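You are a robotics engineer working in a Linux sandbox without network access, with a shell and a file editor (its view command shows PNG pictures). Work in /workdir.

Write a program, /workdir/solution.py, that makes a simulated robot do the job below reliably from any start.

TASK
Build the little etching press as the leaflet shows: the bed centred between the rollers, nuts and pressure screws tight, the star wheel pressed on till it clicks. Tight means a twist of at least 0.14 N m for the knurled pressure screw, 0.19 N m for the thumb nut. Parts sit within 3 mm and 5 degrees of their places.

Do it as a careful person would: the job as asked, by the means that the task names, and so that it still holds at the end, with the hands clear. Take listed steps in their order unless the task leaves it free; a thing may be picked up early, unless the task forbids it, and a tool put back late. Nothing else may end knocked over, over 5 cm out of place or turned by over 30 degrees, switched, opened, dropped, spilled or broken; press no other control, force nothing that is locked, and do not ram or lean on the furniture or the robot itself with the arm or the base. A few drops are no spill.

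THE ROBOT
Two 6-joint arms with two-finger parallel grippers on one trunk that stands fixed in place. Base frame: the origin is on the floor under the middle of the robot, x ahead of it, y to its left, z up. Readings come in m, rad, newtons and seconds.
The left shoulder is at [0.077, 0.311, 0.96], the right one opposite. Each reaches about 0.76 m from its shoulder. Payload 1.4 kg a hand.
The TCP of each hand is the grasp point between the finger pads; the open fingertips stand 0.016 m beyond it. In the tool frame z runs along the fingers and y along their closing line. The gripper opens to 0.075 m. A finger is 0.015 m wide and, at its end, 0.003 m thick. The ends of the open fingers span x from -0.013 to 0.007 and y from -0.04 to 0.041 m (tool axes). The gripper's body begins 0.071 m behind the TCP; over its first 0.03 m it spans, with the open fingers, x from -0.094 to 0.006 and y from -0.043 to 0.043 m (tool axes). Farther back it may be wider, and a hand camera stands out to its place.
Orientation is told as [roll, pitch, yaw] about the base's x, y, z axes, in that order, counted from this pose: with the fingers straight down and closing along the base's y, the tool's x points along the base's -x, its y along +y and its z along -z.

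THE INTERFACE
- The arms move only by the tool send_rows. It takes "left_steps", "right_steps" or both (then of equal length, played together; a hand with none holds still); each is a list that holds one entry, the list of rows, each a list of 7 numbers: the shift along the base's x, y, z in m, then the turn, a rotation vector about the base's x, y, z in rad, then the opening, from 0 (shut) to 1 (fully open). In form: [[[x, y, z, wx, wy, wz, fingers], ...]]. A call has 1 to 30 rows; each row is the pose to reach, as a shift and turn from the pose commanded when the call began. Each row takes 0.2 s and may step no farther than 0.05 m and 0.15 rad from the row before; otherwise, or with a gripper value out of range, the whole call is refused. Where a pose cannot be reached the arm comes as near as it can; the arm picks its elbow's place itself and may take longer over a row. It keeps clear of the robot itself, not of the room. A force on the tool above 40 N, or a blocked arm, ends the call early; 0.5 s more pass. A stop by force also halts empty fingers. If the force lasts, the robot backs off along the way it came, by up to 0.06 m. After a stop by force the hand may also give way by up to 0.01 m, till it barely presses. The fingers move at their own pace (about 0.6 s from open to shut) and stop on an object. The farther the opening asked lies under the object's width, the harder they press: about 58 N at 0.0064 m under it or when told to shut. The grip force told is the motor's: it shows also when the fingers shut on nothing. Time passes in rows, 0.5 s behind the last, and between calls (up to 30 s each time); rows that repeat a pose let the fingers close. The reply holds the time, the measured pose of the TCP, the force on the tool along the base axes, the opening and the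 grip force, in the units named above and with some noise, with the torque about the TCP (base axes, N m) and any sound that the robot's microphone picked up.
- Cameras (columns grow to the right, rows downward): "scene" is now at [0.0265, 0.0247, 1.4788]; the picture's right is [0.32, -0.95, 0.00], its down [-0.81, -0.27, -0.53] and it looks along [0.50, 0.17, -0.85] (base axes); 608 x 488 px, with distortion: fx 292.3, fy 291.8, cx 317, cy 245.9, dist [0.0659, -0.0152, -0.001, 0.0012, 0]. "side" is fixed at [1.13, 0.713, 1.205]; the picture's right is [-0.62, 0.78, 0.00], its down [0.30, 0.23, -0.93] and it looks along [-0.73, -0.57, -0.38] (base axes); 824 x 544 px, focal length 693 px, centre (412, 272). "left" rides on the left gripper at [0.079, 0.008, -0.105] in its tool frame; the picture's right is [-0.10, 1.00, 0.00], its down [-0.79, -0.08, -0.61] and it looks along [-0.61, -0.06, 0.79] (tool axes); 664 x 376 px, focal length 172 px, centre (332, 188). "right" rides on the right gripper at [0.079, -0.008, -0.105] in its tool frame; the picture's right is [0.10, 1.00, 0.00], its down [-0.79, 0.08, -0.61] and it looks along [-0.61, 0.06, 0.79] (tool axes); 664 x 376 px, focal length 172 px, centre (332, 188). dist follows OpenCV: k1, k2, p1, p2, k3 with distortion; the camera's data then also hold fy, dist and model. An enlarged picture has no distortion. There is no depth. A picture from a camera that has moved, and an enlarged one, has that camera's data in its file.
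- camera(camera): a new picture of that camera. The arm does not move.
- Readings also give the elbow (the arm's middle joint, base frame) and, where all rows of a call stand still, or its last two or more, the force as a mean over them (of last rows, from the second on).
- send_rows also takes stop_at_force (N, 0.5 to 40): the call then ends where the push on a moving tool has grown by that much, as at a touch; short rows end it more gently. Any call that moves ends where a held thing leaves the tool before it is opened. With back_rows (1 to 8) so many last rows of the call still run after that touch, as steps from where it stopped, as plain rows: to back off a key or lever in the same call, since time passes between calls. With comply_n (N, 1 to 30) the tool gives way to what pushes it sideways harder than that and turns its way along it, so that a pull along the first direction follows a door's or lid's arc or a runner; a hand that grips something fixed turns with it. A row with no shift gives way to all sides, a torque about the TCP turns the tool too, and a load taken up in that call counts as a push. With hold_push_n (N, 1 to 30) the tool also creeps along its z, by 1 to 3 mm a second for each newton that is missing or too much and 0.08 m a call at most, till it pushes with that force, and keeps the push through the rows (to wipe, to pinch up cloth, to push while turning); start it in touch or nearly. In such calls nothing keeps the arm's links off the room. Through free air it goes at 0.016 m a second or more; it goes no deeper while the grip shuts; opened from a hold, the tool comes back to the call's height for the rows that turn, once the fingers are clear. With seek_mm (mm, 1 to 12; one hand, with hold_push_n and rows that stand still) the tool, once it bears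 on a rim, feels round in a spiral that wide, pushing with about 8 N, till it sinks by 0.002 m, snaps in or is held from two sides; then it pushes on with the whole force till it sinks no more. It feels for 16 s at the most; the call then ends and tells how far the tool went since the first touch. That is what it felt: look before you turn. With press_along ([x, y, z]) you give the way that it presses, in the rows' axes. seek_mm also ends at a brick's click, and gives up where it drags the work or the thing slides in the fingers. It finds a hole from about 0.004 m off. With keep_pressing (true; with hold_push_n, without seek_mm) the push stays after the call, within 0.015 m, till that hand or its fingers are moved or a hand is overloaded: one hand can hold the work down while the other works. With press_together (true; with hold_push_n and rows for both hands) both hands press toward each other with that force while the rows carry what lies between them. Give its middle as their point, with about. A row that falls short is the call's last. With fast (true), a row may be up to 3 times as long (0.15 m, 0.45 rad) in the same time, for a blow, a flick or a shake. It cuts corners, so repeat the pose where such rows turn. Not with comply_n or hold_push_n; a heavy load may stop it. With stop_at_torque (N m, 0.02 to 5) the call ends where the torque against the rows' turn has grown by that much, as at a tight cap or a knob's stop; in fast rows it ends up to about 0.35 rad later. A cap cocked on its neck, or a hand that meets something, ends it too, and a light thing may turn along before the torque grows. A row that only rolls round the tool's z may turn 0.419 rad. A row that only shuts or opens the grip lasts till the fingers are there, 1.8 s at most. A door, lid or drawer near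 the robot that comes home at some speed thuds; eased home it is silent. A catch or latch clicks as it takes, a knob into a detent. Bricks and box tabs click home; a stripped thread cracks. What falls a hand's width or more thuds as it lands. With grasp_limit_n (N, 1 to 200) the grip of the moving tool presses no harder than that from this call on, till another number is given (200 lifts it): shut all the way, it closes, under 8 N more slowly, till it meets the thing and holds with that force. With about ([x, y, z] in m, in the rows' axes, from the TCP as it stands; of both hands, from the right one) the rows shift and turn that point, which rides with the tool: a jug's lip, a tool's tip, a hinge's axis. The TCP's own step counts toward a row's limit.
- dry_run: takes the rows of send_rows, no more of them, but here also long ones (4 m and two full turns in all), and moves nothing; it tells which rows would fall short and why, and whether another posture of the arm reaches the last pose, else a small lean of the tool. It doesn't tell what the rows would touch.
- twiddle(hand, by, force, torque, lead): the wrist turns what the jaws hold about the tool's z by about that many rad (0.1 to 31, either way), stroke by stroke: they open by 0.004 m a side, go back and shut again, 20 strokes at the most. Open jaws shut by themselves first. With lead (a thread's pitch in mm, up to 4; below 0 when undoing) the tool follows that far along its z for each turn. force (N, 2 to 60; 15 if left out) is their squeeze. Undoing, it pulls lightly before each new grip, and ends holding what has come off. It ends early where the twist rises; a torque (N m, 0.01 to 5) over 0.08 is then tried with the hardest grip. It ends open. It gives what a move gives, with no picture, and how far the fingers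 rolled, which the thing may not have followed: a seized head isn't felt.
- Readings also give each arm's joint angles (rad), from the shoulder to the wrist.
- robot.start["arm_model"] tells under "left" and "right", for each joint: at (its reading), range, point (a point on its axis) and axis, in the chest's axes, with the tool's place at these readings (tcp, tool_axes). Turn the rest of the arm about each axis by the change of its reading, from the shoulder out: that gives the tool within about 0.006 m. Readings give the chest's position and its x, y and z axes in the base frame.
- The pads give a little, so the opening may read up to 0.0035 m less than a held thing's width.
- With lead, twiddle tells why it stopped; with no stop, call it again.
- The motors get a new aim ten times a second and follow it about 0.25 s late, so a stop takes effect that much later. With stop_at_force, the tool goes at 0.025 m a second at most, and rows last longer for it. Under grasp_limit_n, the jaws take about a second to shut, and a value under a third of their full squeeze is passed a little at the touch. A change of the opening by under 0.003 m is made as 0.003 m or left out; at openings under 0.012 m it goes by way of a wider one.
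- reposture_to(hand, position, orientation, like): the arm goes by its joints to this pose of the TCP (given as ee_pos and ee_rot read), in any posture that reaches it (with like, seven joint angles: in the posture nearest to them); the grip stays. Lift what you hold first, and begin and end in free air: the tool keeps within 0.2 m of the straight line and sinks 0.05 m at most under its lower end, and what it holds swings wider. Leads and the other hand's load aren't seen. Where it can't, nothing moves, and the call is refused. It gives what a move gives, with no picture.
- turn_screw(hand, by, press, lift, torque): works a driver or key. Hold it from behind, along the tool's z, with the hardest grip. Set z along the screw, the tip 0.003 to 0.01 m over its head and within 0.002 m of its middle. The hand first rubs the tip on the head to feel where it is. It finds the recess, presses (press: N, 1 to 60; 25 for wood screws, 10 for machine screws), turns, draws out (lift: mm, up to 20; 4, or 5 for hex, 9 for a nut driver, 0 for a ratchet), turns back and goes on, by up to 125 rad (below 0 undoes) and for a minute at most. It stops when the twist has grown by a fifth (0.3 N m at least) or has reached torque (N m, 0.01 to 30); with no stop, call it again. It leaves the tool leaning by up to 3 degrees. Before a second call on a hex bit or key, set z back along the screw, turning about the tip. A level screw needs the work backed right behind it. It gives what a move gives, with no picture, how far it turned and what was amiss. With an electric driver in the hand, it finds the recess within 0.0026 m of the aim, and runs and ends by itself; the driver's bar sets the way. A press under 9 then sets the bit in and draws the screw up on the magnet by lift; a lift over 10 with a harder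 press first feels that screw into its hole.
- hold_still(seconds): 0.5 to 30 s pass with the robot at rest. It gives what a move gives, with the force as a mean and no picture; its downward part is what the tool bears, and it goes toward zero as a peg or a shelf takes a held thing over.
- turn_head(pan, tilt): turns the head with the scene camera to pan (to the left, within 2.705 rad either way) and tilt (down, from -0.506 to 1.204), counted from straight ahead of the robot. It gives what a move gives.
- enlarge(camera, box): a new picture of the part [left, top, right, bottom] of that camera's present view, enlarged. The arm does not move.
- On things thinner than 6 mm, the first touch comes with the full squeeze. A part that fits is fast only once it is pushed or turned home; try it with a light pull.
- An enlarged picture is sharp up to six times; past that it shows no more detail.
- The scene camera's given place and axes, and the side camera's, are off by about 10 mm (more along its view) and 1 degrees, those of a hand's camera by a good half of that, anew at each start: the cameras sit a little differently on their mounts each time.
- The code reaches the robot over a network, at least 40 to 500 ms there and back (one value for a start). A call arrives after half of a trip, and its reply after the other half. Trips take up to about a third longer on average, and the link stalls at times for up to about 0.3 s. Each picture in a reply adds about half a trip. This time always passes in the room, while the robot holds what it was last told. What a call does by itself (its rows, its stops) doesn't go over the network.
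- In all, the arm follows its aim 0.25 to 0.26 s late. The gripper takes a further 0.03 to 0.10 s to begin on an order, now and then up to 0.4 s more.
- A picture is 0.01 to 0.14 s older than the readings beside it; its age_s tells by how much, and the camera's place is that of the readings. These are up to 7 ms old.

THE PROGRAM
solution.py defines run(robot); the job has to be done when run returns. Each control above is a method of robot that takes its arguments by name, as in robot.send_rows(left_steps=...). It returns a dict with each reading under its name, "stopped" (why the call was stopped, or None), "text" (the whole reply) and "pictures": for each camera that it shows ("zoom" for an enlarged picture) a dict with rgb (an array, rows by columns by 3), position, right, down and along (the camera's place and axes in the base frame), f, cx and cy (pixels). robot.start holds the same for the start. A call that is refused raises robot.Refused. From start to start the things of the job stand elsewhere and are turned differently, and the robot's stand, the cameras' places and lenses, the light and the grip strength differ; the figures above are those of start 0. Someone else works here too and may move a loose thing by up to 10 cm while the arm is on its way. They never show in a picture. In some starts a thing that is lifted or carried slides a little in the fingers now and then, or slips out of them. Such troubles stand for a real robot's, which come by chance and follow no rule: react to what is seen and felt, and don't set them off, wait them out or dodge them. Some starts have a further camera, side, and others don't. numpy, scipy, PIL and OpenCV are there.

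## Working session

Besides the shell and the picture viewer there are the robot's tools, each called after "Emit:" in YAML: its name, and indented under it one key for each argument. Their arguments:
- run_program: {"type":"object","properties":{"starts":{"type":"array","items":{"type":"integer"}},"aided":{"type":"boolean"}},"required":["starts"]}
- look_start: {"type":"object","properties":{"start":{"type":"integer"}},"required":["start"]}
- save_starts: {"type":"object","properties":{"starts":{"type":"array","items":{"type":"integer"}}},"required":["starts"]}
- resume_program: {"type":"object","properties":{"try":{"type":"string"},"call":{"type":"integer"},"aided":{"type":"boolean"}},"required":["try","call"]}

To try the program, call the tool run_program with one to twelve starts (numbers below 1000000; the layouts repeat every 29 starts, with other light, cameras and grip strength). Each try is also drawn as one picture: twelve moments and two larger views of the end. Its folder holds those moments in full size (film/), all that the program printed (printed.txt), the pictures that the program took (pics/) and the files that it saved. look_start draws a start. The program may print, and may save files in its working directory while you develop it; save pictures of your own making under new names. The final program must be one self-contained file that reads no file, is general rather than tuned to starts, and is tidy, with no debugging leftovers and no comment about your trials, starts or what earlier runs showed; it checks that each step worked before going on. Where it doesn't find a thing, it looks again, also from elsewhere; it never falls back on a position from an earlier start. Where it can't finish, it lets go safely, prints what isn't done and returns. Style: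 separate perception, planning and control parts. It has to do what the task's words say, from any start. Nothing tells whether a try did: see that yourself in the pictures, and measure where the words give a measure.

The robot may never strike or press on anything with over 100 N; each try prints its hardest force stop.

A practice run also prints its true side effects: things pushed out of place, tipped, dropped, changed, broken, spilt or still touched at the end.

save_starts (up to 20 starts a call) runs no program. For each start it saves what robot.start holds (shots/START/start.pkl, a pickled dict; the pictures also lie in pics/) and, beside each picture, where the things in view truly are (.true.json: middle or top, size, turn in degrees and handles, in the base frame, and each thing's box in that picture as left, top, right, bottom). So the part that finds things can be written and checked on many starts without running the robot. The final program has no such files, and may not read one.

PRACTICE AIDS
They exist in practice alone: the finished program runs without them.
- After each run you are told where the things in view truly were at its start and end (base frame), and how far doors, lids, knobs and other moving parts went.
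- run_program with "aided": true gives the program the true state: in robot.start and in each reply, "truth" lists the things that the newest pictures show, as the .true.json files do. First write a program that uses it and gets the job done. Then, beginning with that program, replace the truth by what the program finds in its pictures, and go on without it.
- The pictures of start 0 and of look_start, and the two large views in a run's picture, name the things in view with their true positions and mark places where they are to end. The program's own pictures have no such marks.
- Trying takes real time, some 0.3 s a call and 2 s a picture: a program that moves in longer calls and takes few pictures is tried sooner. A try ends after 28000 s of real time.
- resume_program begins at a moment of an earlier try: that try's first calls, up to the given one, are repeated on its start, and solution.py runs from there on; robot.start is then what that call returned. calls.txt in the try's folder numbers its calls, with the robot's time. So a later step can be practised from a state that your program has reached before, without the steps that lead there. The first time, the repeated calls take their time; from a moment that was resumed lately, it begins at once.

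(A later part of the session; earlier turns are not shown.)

Emit:
run_program:
  starts: [187,188,189,190,191,192,193,194,195,196,197,198]

```text
start 187: the program ran to its end; ended at 2594 s after 1328 calls; force stops 1, the hardest at 40 N; side effects: none; picture: runs/062_start187/film.png
truly, at the start (base frame, m): press stand middle [0.619, 0.142, 0.825], turned -96.0 degrees; long drive roller middle [0.427, 0.456, 0.765], turned 48.0 degrees; short pressure roller middle [0.48, 0.511, 0.765], turned -152.0 degrees; press bed middle [0.492, 0.306, 0.751], turned -95.0 degrees; bearing block middle [0.419, 0.088, 0.754], turned 30.0 degrees; bridge middle [0.682, 0.534, 0.748], turned 78.0 degrees; bearing block middle [0.35, 0.111, 0.754], turned -119.0 degrees; bridge middle [0.703, 0.327, 0.748], turned -2.0 degrees; knurled pressure screw middle [0.67, -0.199, 0.768], turned -58.0 degrees; thumb nut middle [0.427, -0.046, 0.747], turned -72.0 degrees; thumb nut middle [0.379, -0.169, 0.747], turned -10.0 degrees; knurled pressure screw middle [0.701, -0.25, 0.768], turned -58.0 degrees; thumb nut middle [0.47, -0.279, 0.747], turned -107.0 degrees; thumb nut middle [0.391, -0.218, 0.747], turned -80.0 degrees; star wheel middle [0.552, -0.042, 0.754], turned -41.0 degrees; roller cradle middle [0.45, 0.488, 0.747], turned -53.0 degrees
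truly, at the end (base frame, m): press stand middle [0.618, 0.142, 0.825], turned -96.0 degrees; long drive roller middle [0.62, 0.155, 0.812], turned -6.0 degrees; short pressure roller middle [0.618, 0.142, 0.854], turned -6.0 degrees; press bed middle [0.619, 0.143, 0.841], turned -96.0 degrees; bearing block middle [0.613, 0.083, 0.874], turned 84.0 degrees; bridge middle [0.625, 0.201, 0.898], turned 85.0 degrees; bearing block middle [0.624, 0.201, 0.874], turned -96.0 degrees; bridge middle [0.612, 0.084, 0.898], turned -96.0 degrees; knurled pressure screw middle [0.625, 0.201, 0.914], turned 16.0 degrees; thumb nut middle [0.656, 0.079, 0.909], turned -22.0 degrees; thumb nut middle [0.668, 0.196, 0.909], turned 34.0 degrees; knurled pressure screw middle [0.612, 0.084, 0.914], turned -4.0 degrees; thumb nut middle [0.569, 0.088, 0.909], turned -96.0 degrees; thumb nut middle [0.58, 0.205, 0.909], turned -13.0 degrees; star wheel middle [0.624, 0.037, 0.784], turned -111.0 degrees; roller cradle middle [0.45, 0.488, 0.747], turned -53.0 degrees
the star wheel is seen to be home, but no click was heard
the press is built

start 188: the program ran to its end; ended at 2324 s after 1122 calls; force stops 0; side effects: none; picture: runs/062_start188/film.png
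truly, at the start (base frame, m): press stand middle [0.504, -0.012, 0.825], turned 97.0 degrees; long drive roller middle [0.448, 0.307, 0.765], turned -15.0 degrees; short pressure roller middle [0.522, 0.285, 0.765], turned 145.0 degrees; press bed middle [0.477, 0.145, 0.751], turned -88.0 degrees; bearing block middle [0.34, 0.04, 0.754], turned -147.0 degrees; bridge middle [0.733, 0.309, 0.748], turned -26.0 degrees; bearing block middle [0.409, -0.433, 0.754], turned 157.0 degrees; bridge middle [0.657, 0.241, 0.748], turned -5.0 degrees; knurled pressure screw middle [0.539, -0.357, 0.768], turned -83.0 degrees; thumb nut middle [0.385, -0.174, 0.747], turned -111.0 degrees; thumb nut middle [0.391, -0.317, 0.747], turned -116.0 degrees; knurled pressure screw middle [0.547, -0.416, 0.768], turned -83.0 degrees; thumb nut middle [0.34, -0.359, 0.747], turned 175.0 degrees; thumb nut middle [0.439, -0.358, 0.747], turned -85.0 degrees; star wheel middle [0.582, -0.218, 0.754], turned -49.0 degrees; roller cradle middle [0.488, 0.301, 0.747], turned -116.0 degrees
truly, at the end (base frame, m): press stand middle [0.504, -0.012, 0.825], turned 97.0 degrees; long drive roller middle [0.505, -0.022, 0.812], turned 7.0 degrees; short pressure roller middle [0.504, -0.012, 0.854], turned 7.0 degrees; press bed middle [0.503, -0.01, 0.841], turned -83.0 degrees; bearing block middle [0.497, 0.047, 0.874], turned -83.0 degrees; bridge middle [0.512, -0.07, 0.898], turned -82.0 degrees; bearing block middle [0.512, -0.07, 0.874], turned 97.0 degrees; bridge middle [0.496, 0.047, 0.898], turned -83.0 degrees; knurled pressure screw middle [0.512, -0.07, 0.914], turned -37.0 degrees; thumb nut middle [0.453, 0.042, 0.909], turned -162.0 degrees; thumb nut middle [0.555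, -0.065, 0.909], turned -103.0 degrees; knurled pressure screw middle [0.496, 0.047, 0.914], turned -28.0 degrees; thumb nut middle [0.468, -0.076, 0.909], turned -170.0 degrees; thumb nut middle [0.54, 0.053, 0.909], turned -67.0 degrees; star wheel middle [0.514, -0.095, 0.812], turned -173.0 degrees; roller cradle middle [0.486, 0.301, 0.747], turned -115.0 degrees
trouble: the left arm was stopped on its way: stopped in row 5 (left hand): the held thing left the tool; the commanded pose is now the measured one
trouble: the thumb nut is not where it was
the press is built

start 189: the program ran to its end; ended at 1758 s after 1033 calls; force stops 0; side effects: none; picture: runs/062_start189/film.png
truly, at the start (base frame, m): press stand middle [0.454, 0.088, 0.825], turned -95.0 degrees; long drive roller middle [0.355, 0.392, 0.765], turned 22.0 degrees; short pressure roller middle [0.427, 0.42, 0.765], turned -177.0 degrees; press bed middle [0.517, 0.257, 0.751], turned -90.0 degrees; bearing block middle [0.658, 0.12, 0.754], turned -77.0 degrees; bridge middle [0.548, 0.486, 0.748], turned 165.0 degrees; bearing block middle [0.415, -0.052, 0.754], turned 156.0 degrees; bridge middle [0.556, 0.35, 0.748], turned 76.0 degrees; knurled pressure screw middle [0.582, -0.24, 0.768], turned -77.0 degrees; thumb nut middle [0.406, -0.117, 0.747], turned -80.0 degrees; thumb nut middle [0.395, -0.195, 0.747], turned -76.0 degrees; knurled pressure screw middle [0.595, -0.298, 0.768], turned -77.0 degrees; thumb nut middle [0.484, -0.276, 0.747], turned -62.0 degrees; thumb nut middle [0.404, -0.267, 0.747], turned -164.0 degrees; star wheel middle [0.547, -0.095, 0.754], turned -51.0 degrees; roller cradle middle [0.39, 0.412, 0.747], turned -78.0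 degrees
truly, at the end (base frame, m): press stand middle [0.454, 0.088, 0.825], turned -95.0 degrees; long drive roller middle [0.453, 0.078, 0.812], turned -5.0 degrees; short pressure roller middle [0.454, 0.09, 0.854], turned -5.0 degrees; press bed middle [0.455, 0.089, 0.841], turned -95.0 degrees; bearing block middle [0.459, 0.147, 0.874], turned -95.0 degrees; bridge middle [0.448, 0.029, 0.898], turned 85.0 degrees; bearing block middle [0.448, 0.03, 0.874], turned 85.0 degrees; bridge middle [0.459, 0.146, 0.898], turned 85.0 degrees; knurled pressure screw middle [0.448, 0.029, 0.914], turned -12.0 degrees; thumb nut middle [0.503, 0.143, 0.909], turned -45.0 degrees; thumb nut middle [0.492, 0.025, 0.909], turned -20.0 degrees; knurled pressure screw middle [0.459, 0.146, 0.914], turned -13.0 degrees; thumb nut middle [0.415, 0.151, 0.909], turned -54.0 degrees; thumb nut middle [0.404, 0.033, 0.909], turned -159.0 degrees; star wheel middle [0.446, 0.005, 0.812], turned 175.0 degrees; roller cradle middle [0.389, 0.412, 0.747], turned -78.0 degrees
the press is built

start 190: the program ran to its end; ended at 2105 s after 1113 calls; force stops 1, the hardest at 40 N; side effects: none; picture: runs/062_start190/film.png
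truly, at the start (base frame, m): press stand middle [0.536, 0.049, 0.825], turned -92.0 degrees; long drive roller middle [0.388, 0.387, 0.765], turned -2.0 degrees; short pressure roller middle [0.464, 0.383, 0.765], turned 159.0 degrees; press bed middle [0.487, 0.2, 0.751], turned -84.0 degrees; bearing block middle [0.321, 0.099, 0.754], turned 90.0 degrees; bridge middle [0.543, 0.411, 0.748], turned -3.0 degrees; bearing block middle [0.507, -0.458, 0.754], turned -115.0 degrees; bridge middle [0.66, 0.253, 0.748], turned -166.0 degrees; knurled pressure screw middle [0.564, -0.297, 0.768], turned -99.0 degrees; thumb nut middle [0.306, -0.162, 0.747], turned -89.0 degrees; thumb nut middle [0.566, -0.174, 0.747], turned -110.0 degrees; knurled pressure screw middle [0.555, -0.356, 0.768], turned -99.0 degrees; thumb nut middle [0.436, -0.263, 0.747], turned -85.0 degrees; thumb nut middle [0.554, -0.221, 0.747], turned -84.0 degrees; star wheel middle [0.44, -0.121, 0.754], turned -157.0 degrees; roller cradle middle [0.427, 0.391, 0.747], turned -102.0 degrees
truly, at the end (base frame, m): press stand middle [0.536, 0.049, 0.825], turned -92.0 degrees; long drive roller middle [0.536, 0.039, 0.812], turned -2.0 degrees; short pressure roller middle [0.536, 0.051, 0.854], turned -2.0 degrees; press bed middle [0.535, 0.05, 0.841], turned -92.0 degrees; bearing block middle [0.539, 0.109, 0.874], turned 88.0 degrees; bridge middle [0.538, 0.108, 0.898], turned -92.0 degrees; bearing block middle [0.535, -0.009, 0.874], turned -92.0 degrees; bridge middle [0.534, -0.01, 0.898], turned -92.0 degrees; knurled pressure screw middle [0.538, 0.108, 0.914], turned -40.0 degrees; thumb nut middle [0.582, 0.107, 0.909], turned -10.0 degrees; thumb nut middle [0.579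, -0.011, 0.909], turned -80.0 degrees; knurled pressure screw middle [0.534, -0.01, 0.914], turned -46.0 degrees; thumb nut middle [0.494, 0.11, 0.909], turned -76.0 degrees; thumb nut middle [0.491, -0.008, 0.909], turned -69.0 degrees; star wheel middle [0.533, -0.035, 0.812], turned 178.0 degrees; roller cradle middle [0.427, 0.391, 0.747], turned -102.0 degrees
the press is built

start 191: the program ran to its end; ended at 2026 s after 1243 calls; force stops 0; side effects: none; picture: runs/062_start191/film.png
truly, at the start (base frame, m): press stand middle [0.584, -0.02, 0.825], turned -97.0 degrees; long drive roller middle [0.49, 0.316, 0.765], turned 9.0 degrees; short pressure roller middle [0.566, 0.326, 0.765], turned 169.0 degrees; press bed middle [0.527, 0.159, 0.751], turned -94.0 degrees; bearing block middle [0.423, -0.099, 0.754], turned 33.0 degrees; bridge middle [0.735, 0.446, 0.748], turned 25.0 degrees; bearing block middle [0.489, -0.197, 0.754], turned 125.0 degrees; bridge middle [0.786, 0.306, 0.748], turned 77.0 degrees; knurled pressure screw middle [0.696, -0.372, 0.768], turned -96.0 degrees; thumb nut middle [0.462, -0.327, 0.747], turned -117.0 degrees; thumb nut middle [0.513, -0.299, 0.747], turned -98.0 degrees; knurled pressure screw middle [0.689, -0.431, 0.768], turned -96.0 degrees; thumb nut middle [0.561, -0.423, 0.747], turned -96.0 degrees; thumb nut middle [0.414, -0.354, 0.747], turned -103.0 degrees; star wheel middle [0.664, -0.239, 0.754], turned -39.0 degrees
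truly, at the end (base frame, m): press stand middle [0.583, -0.024, 0.825], turned -100.0 degrees; long drive roller middle [0.581, -0.034, 0.812], turned -10.0 degrees; short pressure roller middle [0.583, -0.023, 0.854], turned -10.0 degrees; press bed middle [0.583, -0.023, 0.841], turned -100.0 degrees; bearing block middle [0.593, 0.034, 0.874], turned 80.0 degrees; bridge middle [0.594, 0.035, 0.898], turned 80.0 degrees; bearing block middle [0.573, -0.082, 0.874], turned 80.0 degrees; bridge middle [0.574, -0.082, 0.898], turned 80.0 degrees; knurled pressure screw middle [0.574, -0.082, 0.914], turned -49.0 degrees; thumb nut middle [0.616, -0.09, 0.909], turned -94.0 degrees; thumb nut middle [0.636, 0.027, 0.909], turned -72.0 degrees; knurled pressure screw middle [0.594, 0.035, 0.914], turned -52.0 degrees; thumb nut middle [0.55, 0.042, 0.909], turned -110.0 degrees; thumb nut middle [0.53, -0.075, 0.909], turned -107.0 degrees; star wheel middle [0.568, -0.107, 0.812], turned -10.0 degrees
the press is built

start 192: the program ran to its end; ended at 1899 s after 1047 calls; force stops 0; side effects: none; picture: runs/062_start192/film.png
truly, at the start (base frame, m): press stand middle [0.536, 0.154, 0.825], turned -86.0 degrees; long drive roller middle [0.402, 0.478, 0.765], turned 9.0 degrees; short pressure roller middle [0.478, 0.489, 0.765], turned 170.0 degrees; press bed middle [0.463, 0.315, 0.751], turned -93.0 degrees; bearing block middle [0.362, 0.026, 0.754], turned 83.0 degrees; bridge middle [0.652, 0.377, 0.748], turned 137.0 degrees; bearing block middle [0.366, 0.085, 0.754], turned 84.0 degrees; bridge middle [0.717, 0.266, 0.748], turned 137.0 degrees; knurled pressure screw middle [0.609, -0.22, 0.768], turned -90.0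 degrees; thumb nut middle [0.43, -0.12, 0.747], turned -101.0 degrees; thumb nut middle [0.51, -0.144, 0.747], turned -92.0 degrees; knurled pressure screw middle [0.609, -0.28, 0.768], turned -90.0 degrees; thumb nut middle [0.448, -0.203, 0.747], turned -59.0 degrees; thumb nut middle [0.363, -0.151, 0.747], turned -95.0 degrees; star wheel middle [0.678, -0.023, 0.754], turned -36.0 degrees; roller cradle middle [0.44, 0.49, 0.747], turned -91.0 degrees
truly, at the end (base frame, m): press stand middle [0.536, 0.154, 0.825], turned -86.0 degrees; long drive roller middle [0.537, 0.143, 0.812], turned 4.0 degrees; short pressure roller middle [0.536, 0.155, 0.854], turned 4.0 degrees; press bed middle [0.535, 0.155, 0.841], turned -86.0 degrees; bearing block middle [0.532, 0.213, 0.874], turned 94.0 degrees; bridge middle [0.533, 0.213, 0.898], turned 95.0 degrees; bearing block middle [0.541, 0.096, 0.874], turned 94.0 degrees; bridge middle [0.54, 0.095, 0.898], turned 94.0 degrees; knurled pressure screw middle [0.533, 0.213, 0.914], turned -37.0 degrees; thumb nut middle [0.576, 0.216, 0.909], turned -41.0 degrees; thumb nut middle [0.497, 0.092, 0.909], turned -75.0 degrees; knurled pressure screw middle [0.54, 0.095, 0.914], turned -29.0 degrees; thumb nut middle [0.488, 0.21, 0.909], turned 7.0 degrees; thumb nut middle [0.585, 0.098, 0.909], turned -40.0 degrees; star wheel middle [0.542, 0.07, 0.812], turned 4.0 degrees; roller cradle middle [0.439, 0.489, 0.747], turned -91.0 degrees
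the press is built

start 193: the program ran to its end; ended at 1905 s after 1113 calls; force stops 0; side effects: none; picture: runs/062_start193/film.png
truly, at the start (base frame, m): press stand middle [0.52, 0.098, 0.825], turned -89.0 degrees; long drive roller middle [0.405, 0.445, 0.765], turned 6.0 degrees; short pressure roller middle [0.482, 0.451, 0.765], turned 166.0 degrees; press bed middle [0.427, 0.236, 0.751], turned -89.0 degrees; bearing block middle [0.374, -0.084, 0.754], turned -49.0 degrees; bridge middle [0.643, 0.306, 0.748], turned -12.0 degrees; bearing block middle [0.514, -0.32, 0.754], turned 173.0 degrees; bridge middle [0.612, 0.544, 0.748], turned -34.0 degrees; knurled pressure screw middle [0.641, -0.251, 0.768], turned -107.0 degrees; thumb nut middle [0.388, -0.198, 0.747], turned -33.0 degrees; thumb nut middle [0.398, -0.13, 0.747], turned -93.0 degrees; knurled pressure screw middle [0.623, -0.308, 0.768], turned -107.0 degrees; thumb nut middle [0.373, -0.279, 0.747], turned -97.0 degrees; thumb nut middle [0.453, -0.292, 0.747], turned -75.0 degrees; star wheel middle [0.548, -0.099, 0.754], turned 105.0 degrees; roller cradle middle [0.444, 0.454, 0.747], turned -95.0 degrees
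truly, at the end (base frame, m): press stand middle [0.52, 0.097, 0.825], turned -90.0 degrees; long drive roller middle [0.52, 0.086, 0.812], turned 0.0 degrees; short pressure roller middle [0.52, 0.097, 0.854], turned 0.0 degrees; press bed middle [0.521, 0.097, 0.841], turned -90.0 degrees; bearing block middle [0.52, 0.156, 0.874], turned -90.0 degrees; bridge middle [0.52, 0.037, 0.898], turned -90.0 degrees; bearing block middle [0.521, 0.038, 0.874], turned 90.0 degrees; bridge middle [0.52, 0.156, 0.898], turned -89.0 degrees; knurled pressure screw middle [0.52, 0.156, 0.914], turned -58.0 degrees; thumb nut middle [0.565, 0.038, 0.909], turned 18.0 degrees; thumb nut middle [0.564, 0.156, 0.909], turned -47.0 degrees; knurled pressure screw middle [0.52, 0.037, 0.914], turned -56.0 degrees; thumb nut middle [0.477, 0.037, 0.909], turned -91.0 degrees; thumb nut middle [0.476, 0.155, 0.909], turned -62.0 degrees; star wheel middle [0.52, 0.013, 0.812], turned 0.0 degrees; roller cradle middle [0.443, 0.454, 0.747], turned -94.0 degrees
trouble: the bed is not where it was
the press is built

start 194: the program ran to its end; ended at 1965 s after 1104 calls; force stops 0; side effects: none; picture: runs/062_start194/film.png
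truly, at the start (base frame, m): press stand middle [0.421, 0.146, 0.825], turned -89.0 degrees; long drive roller middle [0.29, 0.453, 0.765], turned -2.0 degrees; short pressure roller middle [0.367, 0.448, 0.765], turned 158.0 degrees; press bed middle [0.404, 0.3, 0.751], turned -89.0 degrees; bearing block middle [0.693, -0.208, 0.754], turned 144.0 degrees; bridge middle [0.592, 0.6, 0.748], turned -162.0 degrees; bearing block middle [0.539, -0.086, 0.754], turned 90.0 degrees; bridge middle [0.604, 0.182, 0.748], turned 66.0 degrees; knurled pressure screw middle [0.457, -0.206, 0.768], turned -79.0 degrees; thumb nut middle [0.263, -0.11, 0.747], turned -99.0 degrees; thumb nut middle [0.372, -0.165, 0.747], turned 73.0 degrees; knurled pressure screw middle [0.469, -0.264, 0.768], turned -79.0 degrees; thumb nut middle [0.309, -0.25, 0.747], turned -116.0 degrees; thumb nut middle [0.273, -0.196, 0.747], turned -108.0 degrees; star wheel middle [0.395, -0.043, 0.754], turned -54.0 degrees; screw holder middle [0.463, -0.235, 0.75], turned -79.0 degrees
truly, at the end (base frame, m): press stand middle [0.421, 0.145, 0.825], turned -89.0 degrees; long drive roller middle [0.421, 0.135, 0.812], turned 1.0 degrees; short pressure roller middle [0.421, 0.146, 0.854], turned -179.0 degrees; press bed middle [0.421, 0.146, 0.841], turned 91.0 degrees; bearing block middle [0.42, 0.205, 0.874], turned -89.0 degrees; bridge middle [0.422, 0.086, 0.898], turned 91.0 degrees; bearing block middle [0.422, 0.087, 0.874], turned 91.0 degrees; bridge middle [0.419, 0.204, 0.898], turned 91.0 degrees; knurled pressure screw middle [0.419, 0.204, 0.914], turned -30.0 degrees; thumb nut middle [0.464, 0.205, 0.909], turned -5.0 degrees; thumb nut middle [0.378, 0.086, 0.909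], turned 82.0 degrees; knurled pressure screw middle [0.422, 0.086, 0.914], turned -16.0 degrees; thumb nut middle [0.376, 0.204, 0.909], turned -29.0 degrees; thumb nut middle [0.466, 0.087, 0.909], turned -18.0 degrees; star wheel middle [0.422, 0.061, 0.812], turned -179.0 degrees; roller cradle middle [0.329, 0.457, 0.747], turned -103.0 degrees
the press is built

start 195: the program ran to its end; ended at 2297 s after 1199 calls; force stops 0; side effects: none; picture: runs/062_start195/film.png
truly, at the start (base frame, m): press stand middle [0.548, 0.043, 0.825], turned -86.0 degrees; long drive roller middle [0.466, 0.344, 0.765], turned -6.0 degrees; short pressure roller middle [0.542, 0.335, 0.765], turned 155.0 degrees; press bed middle [0.543, 0.19, 0.751], turned -86.0 degrees; bearing block middle [0.495, -0.411, 0.754], turned -115.0 degrees; bridge middle [0.535, 0.517, 0.748], turned 135.0 degrees; bearing block middle [0.394, 0.137, 0.754], turned 37.0 degrees; bridge middle [0.728, 0.064, 0.748], turned 170.0 degrees; knurled pressure screw middle [0.696, -0.281, 0.768], turned -88.0 degrees; thumb nut middle [0.395, -0.208, 0.747], turned -52.0 degrees; thumb nut middle [0.444, -0.225, 0.747], turned -83.0 degrees; knurled pressure screw middle [0.698, -0.341, 0.768], turned -88.0 degrees; thumb nut middle [0.413, -0.354, 0.747], turned 29.0 degrees; thumb nut middle [0.483, -0.362, 0.747], turned 51.0 degrees; star wheel middle [0.642, -0.143, 0.754], turned -26.0 degrees; roller cradle middle [0.506, 0.345, 0.747], turned -106.0 degrees
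truly, at the end (base frame, m): press stand middle [0.549, 0.047, 0.825], turned -87.0 degrees; long drive roller middle [0.549, 0.037, 0.812], turned 3.0 degrees; short pressure roller middle [0.548, 0.048, 0.854], turned 3.0 degrees; press bed middle [0.549, 0.048, 0.841], turned -87.0 degrees; bearing block middle [0.545, 0.106, 0.874], turned -87.0 degrees; bridge middle [0.545, 0.106, 0.898], turned 94.0 degrees; bearing block middle [0.552, -0.011, 0.874], turned 93.0 degrees; bridge middle [0.552, -0.012, 0.898], turned 93.0 degrees; knurled pressure screw middle [0.552, -0.012, 0.914], turned -32.0 degrees; thumb nut middle [0.589, 0.109, 0.909], turned 2.0 degrees; thumb nut middle [0.508, -0.014, 0.909], turned -70.0 degrees; knurled pressure screw middle [0.545, 0.106, 0.914], turned -38.0 degrees; thumb nut middle [0.596, -0.009, 0.909], turned 36.0 degrees; thumb nut middle [0.501, 0.103, 0.909], turned 68.0 degrees; star wheel middle [0.553, -0.037, 0.812], turned -177.0 degrees; roller cradle middle [0.506, 0.345, 0.747], turned -106.0 degrees
the press is built

start 196: the program ran to its end; ended at 1951 s after 1093 calls; force stops 0; side effects: none; picture: runs/062_start196/film.png
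truly, at the start (base frame, m): press stand middle [0.497, 0.091, 0.825], turned -84.0 degrees; long drive roller middle [0.417, 0.406, 0.765], turned 46.0 degrees; short pressure roller middle [0.472, 0.459, 0.765], turned -154.0 degrees; press bed middle [0.472, 0.26, 0.751], turned -90.0 degrees; bearing block middle [0.651, 0.092, 0.754], turned 98.0 degrees; bridge middle [0.595, 0.368, 0.748], turned -61.0 degrees; bearing block middle [0.331, 0.161, 0.754], turned 164.0 degrees; bridge middle [0.665, 0.289, 0.748], turned -83.0 degrees; knurled pressure screw middle [0.52, -0.27, 0.768], turned -57.0 degrees; thumb nut middle [0.354, -0.186, 0.747], turned -75.0 degrees; thumb nut middle [0.343, -0.107, 0.747], turned -74.0 degrees; knurled pressure screw middle [0.553, -0.32, 0.768], turned -57.0 degrees; thumb nut middle [0.328, -0.29, 0.747], turned -108.0 degrees; thumb nut middle [0.429, -0.311, 0.747], turned -112.0 degrees; star wheel middle [0.569, -0.136, 0.754], turned -41.0 degrees; roller cradle middle [0.441, 0.437, 0.747], turned -55.0 degrees
truly, at the end (base frame, m): press stand middle [0.497, 0.091, 0.825], turned -85.0 degrees; long drive roller middle [0.498, 0.08, 0.812], turned 5.0 degrees; short pressure roller middle [0.497, 0.091, 0.854], turned 5.0 degrees; press bed middle [0.497, 0.092, 0.841], turned -85.0 degrees; bearing block middle [0.502, 0.032, 0.874], turned 95.0 degrees; bridge middle [0.491, 0.15, 0.898], turned -84.0 degrees; bearing block middle [0.492, 0.149, 0.874], turned 95.0 degrees; bridge middle [0.502, 0.031, 0.898], turned -85.0 degrees; knurled pressure screw middle [0.502, 0.031, 0.914], turned -5.0 degrees; thumb nut middle [0.546, 0.036, 0.909], turned -21.0 degrees; thumb nut middle [0.535, 0.153,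 0.909], turned -11.0 degrees; knurled pressure screw middle [0.491, 0.15, 0.914], turned 7.0 degrees; thumb nut middle [0.459, 0.028, 0.909], turned -157.0 degrees; thumb nut middle [0.448, 0.145, 0.909], turned -84.0 degrees; star wheel middle [0.504, 0.007, 0.812], turned -175.0 degrees; roller cradle middle [0.441, 0.437, 0.747], turned -55.0 degrees
the press is built

start 197: the program ran to its end; ended at 1895 s after 1096 calls; force stops 0; side effects: none; picture: runs/062_start197/film.png
truly, at the start (base frame, m): press stand middle [0.52, 0.132, 0.825], turned -88.0 degrees; long drive roller middle [0.427, 0.497, 0.765], turned 10.0 degrees; short pressure roller middle [0.503, 0.509, 0.765], turned 171.0 degrees; press bed middle [0.604, 0.311, 0.751], turned -88.0 degrees; bearing block middle [0.384, 0.001, 0.754], turned -39.0 degrees; bridge middle [0.621, 0.613, 0.748], turned 41.0 degrees; bearing block middle [0.514, 0.026, 0.754], turned -96.0 degrees; bridge middle [0.611, 0.449, 0.748], turned -97.0 degrees; knurled pressure screw middle [0.605, -0.223, 0.768], turned -101.0 degrees; thumb nut middle [0.438, -0.063, 0.747], turned 168.0 degrees; thumb nut middle [0.428, -0.165, 0.747], turned -54.0 degrees; knurled pressure screw middle [0.594, -0.282, 0.768], turned -101.0 degrees; thumb nut middle [0.443, -0.279, 0.747], turned -123.0 degrees; thumb nut middle [0.509, -0.258, 0.747], turned -108.0 degrees; star wheel middle [0.635, -0.089, 0.754], turned -61.0 degrees; screw holder middle [0.6, -0.252, 0.75], turned -101.0 degrees
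truly, at the end (base frame, m): press stand middle [0.52, 0.132, 0.825], turned -88.0 degrees; long drive roller middle [0.52, 0.121, 0.812], turned 2.0 degrees; short pressure roller middle [0.52, 0.131, 0.854], turned 2.0 degrees; press bed middle [0.521, 0.133, 0.841], turned -88.0 degrees; bearing block middle [0.517, 0.191, 0.874], turned -88.0 degrees; bridge middle [0.521, 0.073, 0.898], turned 92.0 degrees; bearing block middle [0.522, 0.073, 0.874], turned -88.0 degrees; bridge middle [0.517, 0.191, 0.898], turned -88.0 degrees; knurled pressure screw middle [0.517, 0.191, 0.914], turned -33.0 degrees; thumb nut middle [0.566, 0.074, 0.909], turned -134.0 degrees; thumb nut middle [0.562, 0.192, 0.909], turned -48.0 degrees; knurled pressure screw middle [0.521, 0.073, 0.914], turned -49.0 degrees; thumb nut middle [0.478, 0.071, 0.909], turned -113.0 degrees; thumb nut middle [0.474, 0.189, 0.909], turned -92.0 degrees; star wheel middle [0.522, 0.048, 0.812], turned -178.0 degrees; roller cradle middle [0.464, 0.508, 0.747], turned -90.0 degrees
trouble: the thumb nut is not where it was
the press is built

start 198: the program ran to its end; ended at 590 s after 281 calls; force stops 0; side effects: none; picture: runs/062_start198/film.png
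truly, at the start (base frame, m): press stand middle [0.429, 0.033, 0.825], turned -96.0 degrees; long drive roller middle [0.363, 0.347, 0.765], turned 31.0 degrees; short pressure roller middle [0.43, 0.386, 0.765], turned -168.0 degrees; press bed middle [0.479, 0.19, 0.751], turned -90.0 degrees; bearing block middle [0.513, -0.397, 0.754], turned -109.0 degrees; bridge middle [0.635, 0.364, 0.748], turned 92.0 degrees; bearing block middle [0.357, -0.197, 0.754], turned -180.0 degrees; bridge middle [0.668, 0.204, 0.748], turned 26.0 degrees; knurled pressure screw middle [0.611, -0.315, 0.768], turned -81.0 degrees; thumb nut middle [0.412, -0.132, 0.747], turned -76.0 degrees; thumb nut middle [0.494, -0.247, 0.747], turned -84.0 degrees; knurled pressure screw middle [0.62, -0.374, 0.768], turned -81.0 degrees; thumb nut middle [0.427, -0.194, 0.747], turned 5.0 degrees; thumb nut middle [0.365, -0.277, 0.747], turned -111.0 degrees; star wheel middle [0.621, -0.159, 0.754], turned -49.0 degrees; roller cradle middle [0.394, 0.372, 0.747], turned -69.0 degrees
truly, at the end (base frame, m): press stand middle [0.429, 0.033, 0.825], turned -96.0 degrees; long drive roller middle [0.427, 0.023, 0.812], turned -6.0 degrees; short pressure roller middle [0.428, 0.034, 0.854], turned -6.0 degrees; press bed middle [0.429, 0.034, 0.841], turned -96.0 degrees; bearing block middle [0.725, -0.178, 0.751], turned 90.0 degrees; bridge middle [0.635, 0.364, 0.748], turned 92.0 degrees; bearing block middle [0.422, -0.026, 0.874], turned 84.0 degrees; bridge middle [0.668, 0.204, 0.748], turned 26.0 degrees; knurled pressure screw middle [0.611, -0.315, 0.768], turned -81.0 degrees; thumb nut middle [0.412, -0.132, 0.747], turned -76.0 degrees; thumb nut middle [0.494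, -0.247, 0.747], turned -84.0 degrees; knurled pressure screw middle [0.62, -0.374, 0.768], turned -81.0 degrees; thumb nut middle [0.427, -0.194, 0.747], turned 5.0 degrees; thumb nut middle [0.365, -0.277, 0.747], turned -111.0 degrees; star wheel middle [0.621, -0.159, 0.754], turned -49.0 degrees; roller cradle middle [0.393, 0.372, 0.747], turned -69.0 degrees
trouble: the left arm was stopped on its way: stopped in row 5 (left hand): the held thing left the tool; the commanded pose is now the measured one
trouble: the right arm was stopped on its way: stopped in row 5 (right hand): the held thing left the tool; the commanded pose is now the measured one
trouble: no hand can bring a bearing block to its place
trouble: no hand can bring a bearing block to its place
trouble: no hand can bring a bearing block to its place
trouble: no hand can bring a bearing block to its place
trouble: no hand can bring a bearing block to its place
trouble: no hand can bring a bearing block to its place
trouble: no hand can bring a bearing block to its place
stopped: too many tries
not done: bearing block, bridge, bridge, thumb nut, thumb nut, thumb nut, thumb nut, pressure screw, pressure screw, star wheel
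```

View /workdir/runs/062_start187/film.png

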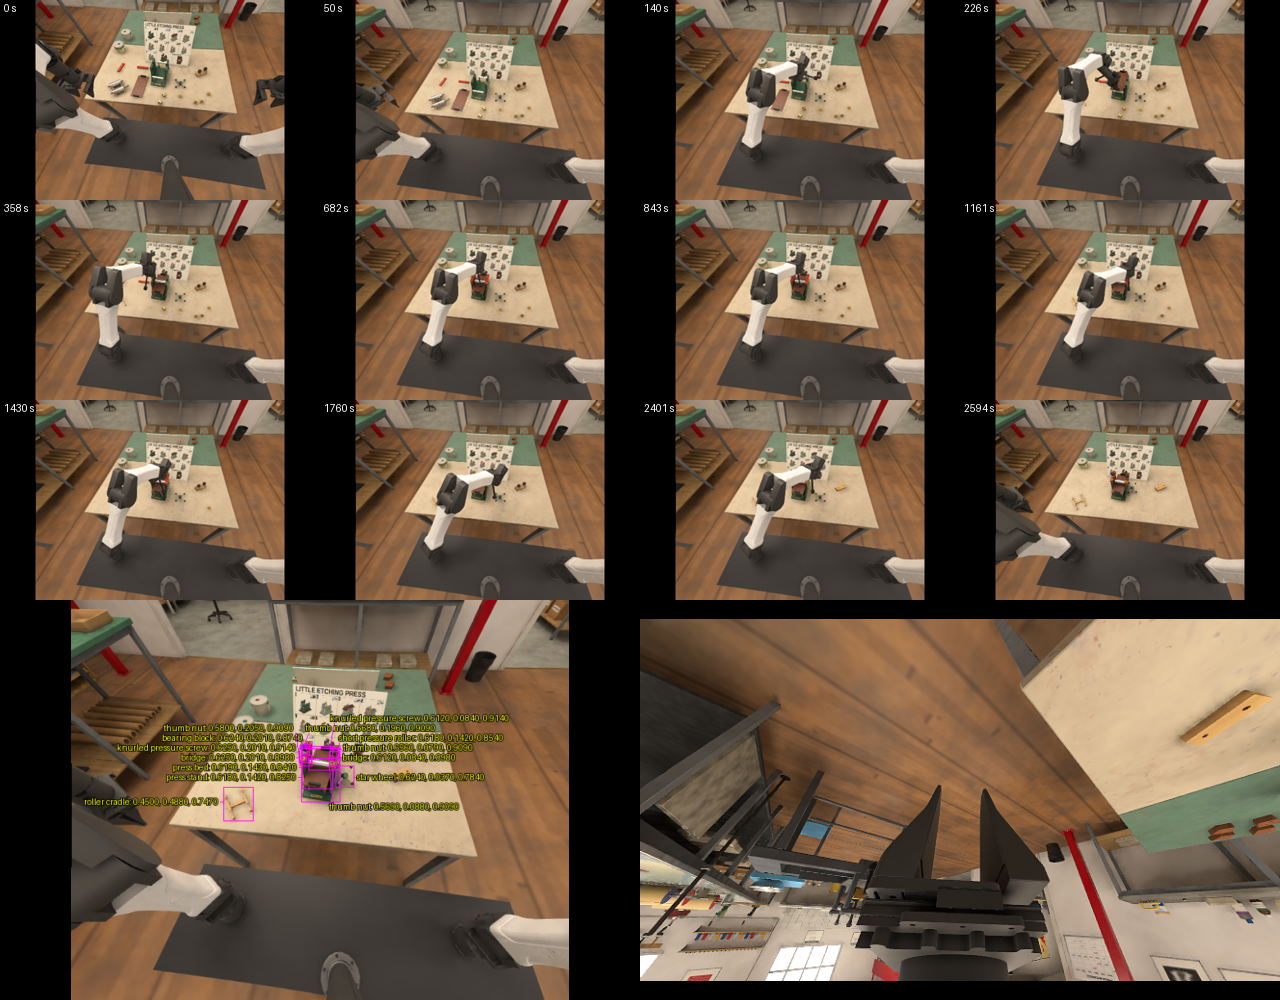

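```bash
cd /workdir; ls runs/062_start187 runs/062_start187/film; ls runs/062_start187/pics | tail -30; tail -75 runs/062_start187/calls.txt | cut -c1-260
```

```text
runs/062_start187:
calls.txt
film
film.png
pics
printed.txt
solution.py

runs/062_start187/film:
00_0s.png
01_50s.png
02_140s.png
03_226s.png
04_358s.png
05_682s.png
06_843s.png
07_1161s.png
08_1430s.png
09_1760s.png
10_2401s.png
11_2594s.png
949_zoom.json
949_zoom.png
952_zoom.json
952_zoom.png
955_zoom.json
955_zoom.png
958_zoom.json
958_zoom.png
961_zoom.json
961_zoom.png
964_zoom.json
964_zoom.png
971_zoom.json
971_zoom.png
977_zoom.json
977_zoom.png
983_zoom.json
983_zoom.png
984_zoom.json
984_zoom.png
986_zoom.json
986_zoom.png
987_zoom.json
987_zoom.png
989_zoom.json
989_zoom.png
991_zoom.json
991_zoom.png
993_zoom.json
993_zoom.png
1234 2451.0 s send_rows
1235 2451.5 s enlarge
1236 2453.7 s send_rows
1237 2455.2 s send_rows
1238 2456.7 s send_rows
1239 2457.1 s enlarge
1240 2458.9 s send_rows
1241 2460.5 s send_rows
1242 2462.2 s send_rows
1243 2464.7 s send_rows
1244 2465.2 s enlarge
1245 2472.4 s send_rows
1246 2473.8 s send_rows
1247 2480.8 s send_rows
1248 2483.0 s send_rows
1249 2485.1 s send_rows
1250 2485.5 s enlarge
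1251 2486.4 s enlarge
1252 2489.2 s send_rows
1253 2490.7 s send_rows
1254 2492.2 s send_rows
1255 2493.7 s send_rows
1256 2495.3 s send_rows
1257 2496.8 s send_rows
1258 2497.2 s enlarge
1259 2499.3 s send_rows
1260 2500.9 s send_rows
1261 2502.3 s send_rows
1262 2504.3 s send_rows
1263 2506.3 s send_rows
1264 2506.7 s enlarge
1265 2509.5 s send_rows
1266 2511.2 s send_rows
1267 2513.3 s send_rows
1268 2515.0 s send_rows
1269 2517.1 s send_rows
1270 2518.9 s send_rows
1271 2521.0 s send_rows
1272 2522.7 s send_rows
1273 2524.9 s send_rows
1274 2526.6 s send_rows
1275 2528.7 s send_rows
1276 2530.4 s send_rows
1277 2532.5 s send_rows
1278 2533.8 s send_rows
1279 2535.7 s send_rows
1280 2537.6 s send_rows
1281 2539.6 s send_rows
1282 2541.5 s send_rows
1283 2542.7 s enlarge
1284 2544.4 s enlarge
1285 2546.6 s enlarge
1286 2548.5 s send_rows
1287 2550.5 s send_rows
1288 2553.1 s send_rows
1289 2554.2 s send_rows
1290 2555.4 s enlarge
1291 2556.4 s enlarge
1292 2558.6 s send_rows
1293 2560.6 s send_rows
1294 2562.6 s send_rows
1295 2563.8 s reposture_to
1296 2564.9 s reposture_to
1297 2566.6 s send_rows
1298 2567.0 s enlarge
1299 2569.1 s enlarge
1300 2571.1 s enlarge
1301 2574.3 s send_rows
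1302 2575.4 s send_rows
1303 2576.7 s send_rows
1304 2578.8 s send_rows
1305 2585.8 s send_rows
1306 2591.9 s send_rows
1307 2592.3 s enlarge
1308 2593.2 s enlarge
```

```bash
cd /workdir; cat dev/mont.py; ls runs/062_start187/pics | grep png | sort -n | awk '{printf "%s ", $1}' | sed 's/.png//g; s/_zoom//g' | cut -c1-3000; grep -n "DRIVE_ROLLER" src/*.py | cut -c1-200
```

```text
import sys, cv2, numpy as np
def mont(ims, cols, out, w=None, labels=None):
    ims=[cv2.imread(i) if isinstance(i,str) else i for i in ims]
    if w: ims=[cv2.resize(i,(w,int(i.shape[0]*w/i.shape[1])),interpolation=cv2.INTER_AREA if w<i.shape[1] else cv2.INTER_CUBIC) for i in ims]
    H=max(i.shape[0] for i in ims); W=max(i.shape[1] for i in ims)
    rows=(len(ims)+cols-1)//cols
    M=np.zeros((rows*H,cols*W,3),np.uint8)
    for k,i in enumerate(ims):
        r,c=divmod(k,cols); M[r*H:r*H+i.shape[0],c*W:c*W+i.shape[1]]=i
        if labels: cv2.putText(M,str(labels[k]),(c*W+4,r*H+16),0,0.5,(0,255,255),1)
    cv2.imwrite(out,M)
if __name__=='__main__':
    import os
    mont(sys.argv[4:],int(sys.argv[2]),sys.argv[1],int(sys.argv[3]),[os.path.basename(p)[:-4] for p in sys.argv[4:]])
000_left 000_right 000_scene 000_side 007_scene 008 009 010 011 014 015 018 019 021 023 025 026 029 030 033 034 039 040 042 044 046 047 050 051 053 054 057 058 061 062 063 064 065 067 068 069 070 071 072 074 075 076 077 078 080 081 082 083 086 088 093 097 101 102 120 121 125 127 132 135 138 139 147 167 168 171 173 176 179 182 183 190 206 207 209 211 218 224 227 228 235 249 250 253 255 259 262 264 265 270 283 284 286 288 294 302 304 305 313 329 330 332 334 340 349 356 358 361 365 370 372 373 376 387 388 390 392 395 400 402 403 408 417 419 429 430 433 436 439 443 446 449 452 455 459 462 465 468 471 474 479 483 486 490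 493 497 500 503 506 509 512 516 521 526 530 540 541 544 546 548 551 553 554 560 569 571 573 583 584 587 590 593 596 599 603 606 610 614 617 620 623 626 629 634 639 643 646 650 653 657 662 665 668 671 674 677 680 683 686 689 693 697 700 703 706 710 714 718 722 725 728 732 736 740 746 747 749 751 757 763 765 766 772 777 779 788 789 792 795 799 803 806 809 812 815 818 821 826 829 832 835 838 841 844 850 855 863 864 867 869 873 878 880 881 888 892 894 903 904 907 911 914 917 920 923 926 930 933 937 940 943 946 949 952 955 958 961 964 971 977 983 984 986 987 989 991 993 1000 1002 1003 1007 1010 1015 1022 1031 1033 1035 1041 1043 1045 1051 1053 1054 1060 1064 1066 1074 1075 1078 1082 1085 1088 1091 1094 1097 1100 1103 1106 1109 1112 1115 1118 1122 1125 1128 1132 1135 1141 1146 1151 1154 1164 1165 1168 1170 1173 1179 1181 1182 1186 1193 1195 1197 1206 1207 1210 1213 1216 1219 1222 1225 1228 1232 1235 1238 1241 1244 1247 1250 1253 1256 1259 1262 1265 1268 1271 1274 1277 1281 1286 1291 1300 1301 1304 1306 1310 1315 1321 1322 1329 1335 1365 1366 1367 1378 1379 1390 1391 1392 1399 1400 
src/c_parts.py:186:DRIVE_ROLLER = Kind("long drive roller", 1, roller_mesh(90.3), [rod(18, -45, 45, Z_TO_Y), rod(6, -90, 66, Z_TO_Y)],
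src/c_parts.py:229:PARTS = (DRIVE_ROLLER, PRESSURE_ROLLER, BED, BLOCK, BRIDGE, NUT, SCREW, WHEEL)
src/g_eyes.py:11:ROLLERS = DRIVE_ROLLER, PRESSURE_ROLLER
src/i_plans.py:67:    [Seat(DRIVE_ROLLER, mm(0, 0, 71.7), (97, 86, 77), ROLLER_SLACK, fall=12)],
src/l_worker.py:12:WEIGHTS = {DRIVE_ROLLER: 2.6, PRESSURE_ROLLER: 2.6, BED: 1.5}
```

```bash
cd /workdir; P=runs/062_start187/pics; python dev/mont.py dev/v/a.png 4 400 $(for i in 065 067 068 069 070 071 072 074 075 076 077 078 080 081 082 083 086 088 093 097; do echo $P/${i}_zoom.png; done); sed -n 150,229p src/c_parts.py
```

```text
        self.radius = float(np.linalg.norm(corners - self.middle, axis=1).max())

    def nearest(self, at, near):
        """The pose that looks the same as at and is turned least from near."""
        if self.axis is None or self is WHEEL:
            return at
        spin = rotvec(at[:3, :3].T @ near[:3, :3])[self.axis]
        return at @ pose(axis_turn(self.axis, spin))

    def squared(self, grip):
        """The pose in the tool's frame in which both pads lie flat against the part, if grip is near it."""
        if self.axis is None:
            across = grip[:3, :3] @ self.grasps[0][:3, 1]
            centres = apply(self.alike @ self.grasps[0], PINCH[None])[:, 0]
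        else:
            across, centres = EY - grip[1, self.axis] * grip[:3, self.axis], np.zeros((1, 3))
        turn = turn_onto(across * np.sign(across[1]), EY)
        flat = turned_about(grip, PINCH, turn)
        off = min(apply(flat, centres)[:, 1], key=abs)
        return moved(flat, -off * EY) if norm(turn) < min(0.12, 0.004 / self.radius) and abs(off) < 0.004 else grip


def upright(period=1, step=1, lift=0):
    return (0, 0, 0), range(0, period, step), lift


def tipped(degrees, axis=EY, period=360):
    return degrees * axis, range(0, period, 15)


TILTS, STEEP_TILTS, ALL_ROUND = np.arange(-10, 51, 5), np.arange(-10, 61, 5), np.arange(-180, 180, 7.5)
ROLLER_GRASPS = pinches([(0, y, 3) for y in range(-16, 17, 4)], (90, -90), np.arange(15, 41, 5))
STAND = Kind("stand", 1, stand_mesh(), both_ways(
    box((-54, 54), (52, 66), (0, 150)), box((-80, 80), (52, 66), (0, 34)), box((78, 90), (-46, 46), (0, 89)),
    rod(5, 150, 172, mm(44, 59)), rod(5, 150, 172, mm(-44, 59))) + [box((-112, 112), (-66, 66), (0, 15))],
    [upright(180, 10, lift=2.5)], ("green", 9000, 50000, 50))
DRIVE_ROLLER = Kind("long drive roller", 1, roller_mesh(90.3), [rod(18, -45, 45, Z_TO_Y), rod(6, -90, 66, Z_TO_Y)],
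                    [upright(360, 8, lift=7), upright(360, 8)], ("steel", 500, 3500, 8), turns(48, 1), 1,
                    ROLLER_GRASPS, 36)
PRESSURE_ROLLER = Kind("short pressure roller", 1, roller_mesh(66), [rod(18, -45, 45, Z_TO_Y), rod(6, -66, 66, Z_TO_Y)],
                       [upright(180, 6, lift=7), upright(180, 6)], ("steel", 500, 3500, 8),
                       np.concatenate([turns(48, 1), HALF_TURN @ turns(48, 1)]), 1, ROLLER_GRASPS, 36)
BED = Kind("bed", 1, bed_mesh(), [box((-110, 110), (-50, 50), (0, 5))] + both_ways(box((99, 109), (-25, 25), (0, 22))),
           [upright(180, 6)], ("brown", 7000, 30000, 5), grasps=pinches([(-104, 0, 19)], (90, -90), TILTS), width=10)
BLOCK = Kind("bearing block", 2, block_mesh(), [box((-13, 13), (-11.5, 11.5), (0, 28))],
             [upright(180, 15), tipped(21.5), tipped(90, period=180), tipped(90, EX, 180)], ("brass", 120, 1600, 14),
             grasps=pinches([(0, 0, 24.5)], (0,), TILTS), width=23)
BRIDGE = Kind("bridge", 2, bridge_mesh(), [box((-51, 51), (-7, 7), (0, 11), 4), rod(9.5, 0, 16)],
              [upright(180, 10), tipped(90, EX), tipped(179, EX, 180)], ("red", 500, 4000, 9),
              grasps=pinches([(x, 0, 11.5) for x in (0, -22, -44)], (0,), TILTS[:-1]), width=22)
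NUT = Kind("thumb nut", 4, nut_mesh(), [rod(13, 5, 15), rod(7.6, 0, 5)],
           [upright(), tipped(42.5), tipped(90), tipped(179, period=1)], ("brass", 120, 1600, 10), turns(36), 2,
           pinches([(0, 0, 11)], (0,), STEEP_TILTS), 26)
SCREW = Kind("pressure screw", 2, screw_mesh(), [rod(14.7, 39, 51), rod(4, 0, 39), rod(8, 17, 21)],
             [upright(lift=2), tipped(74), tipped(90), tipped(179, period=1)], ("black", 200, 1400, 45), turns(36), 2,
             pinches([(0, 0, 45)], (0,), np.arange(-10, 76, 5)), 29)
WHEEL = Kind("star wheel", 1, wheel_mesh(), [rod(13, 0, 27)] + both_ways(
    rod(3.5, 0, 50, mm(0, 0, 7.5) @ Z_TO_X), rod(3.5, 0, 50, mm(0, 0, 7.5) @ Z_TO_Y),
    rod(7.7, 0, 15.5, mm(54.5)), rod(7.7, 0, 15.5, mm(0, 54.5))), [upright(90, 8), tipped(179, period=90)],
    ("green", 250, 1400, 16), turns(36), 2, pinches([(0, 0, 24)], (0,), TILTS), 26)
HOLDER = Kind("screw holder", 1, prism(rectangle(52, 22, 3.5, 2), 0, 19.5), [box((-52, 52), (-22, 22), (0, 20))],
              [upright(180, 10)])
CRADLE = Kind("roller cradle", 1, cradle_mesh(),
              both_ways(box((-70, 70), (31, 41), (0, 14))) + [box((-10, 10), (-31, 31), (0, 6))], [upright(180, 10)])
FAR_TILTS, ASKEW = (0, 15, 30, 40, 45, 50, 54), (-50, -36, -20, 20, 36, 50, 130, 144, 160, 200, 216, 230)
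MAKESHIFT_GRASPS = {
    BLOCK: [(pinches([(0, 0, 20)], range(0, 180, 10), FAR_TILTS), 0.048)],
    BRIDGE: [(pinches([(0, 0, 12)], range(48, 133, 6), FAR_TILTS, NAIL), 0.028),
             (np.concatenate([pinches([(-48, 0, 3)], range(-24, 25, 8), FAR_TILTS[2:], NAIL),
                              pinches([(-38, 0, 3)], (-32, 32), FAR_TILTS[2:], NAIL)]), 0.044)]}
BY_TOP_AND_BOTTOM = UPRIGHT @ pinches([(0, 0, 0)], (0, 180), ALL_ROUND)
FALLEN_GRASPS = {
    BLOCK: [(np.concatenate([pinches([(0, 0, 14)], (0, 90), ALL_ROUND), mm(0, 0, 14) @ BY_TOP_AND_BOTTOM]), 0.044)],
    BRIDGE: [(np.concatenate([pinches([(-22, 0, 4)], (0,), ALL_ROUND), mm(-22, 0, 6) @ BY_TOP_AND_BOTTOM]), 0.036),
             (np.concatenate([inverse(rest.at) @ pinches([(0, 0, 1000 * rest.height + 6)], ASKEW, FAR_TILTS)
                              for rest in BRIDGE.rests[1:]]), FULL_OPENING)],
    NUT: [(pinches([(0, 0, 9)], (0,), ALL_ROUND, (PINCH + NAIL) / 2), 0.042)],
    SCREW: [(pinches([(0, 0, 44)], (0,), ALL_ROUND, (PINCH + NAIL) / 2), 0.045)],
    WHEEL: [(pinches([(-30, 0, 7.5)], (0, 180), ALL_ROUND), 0.03)]}
PARTS = (DRIVE_ROLLER, PRESSURE_ROLLER, BED, BLOCK, BRIDGE, NUT, SCREW, WHEEL)
```

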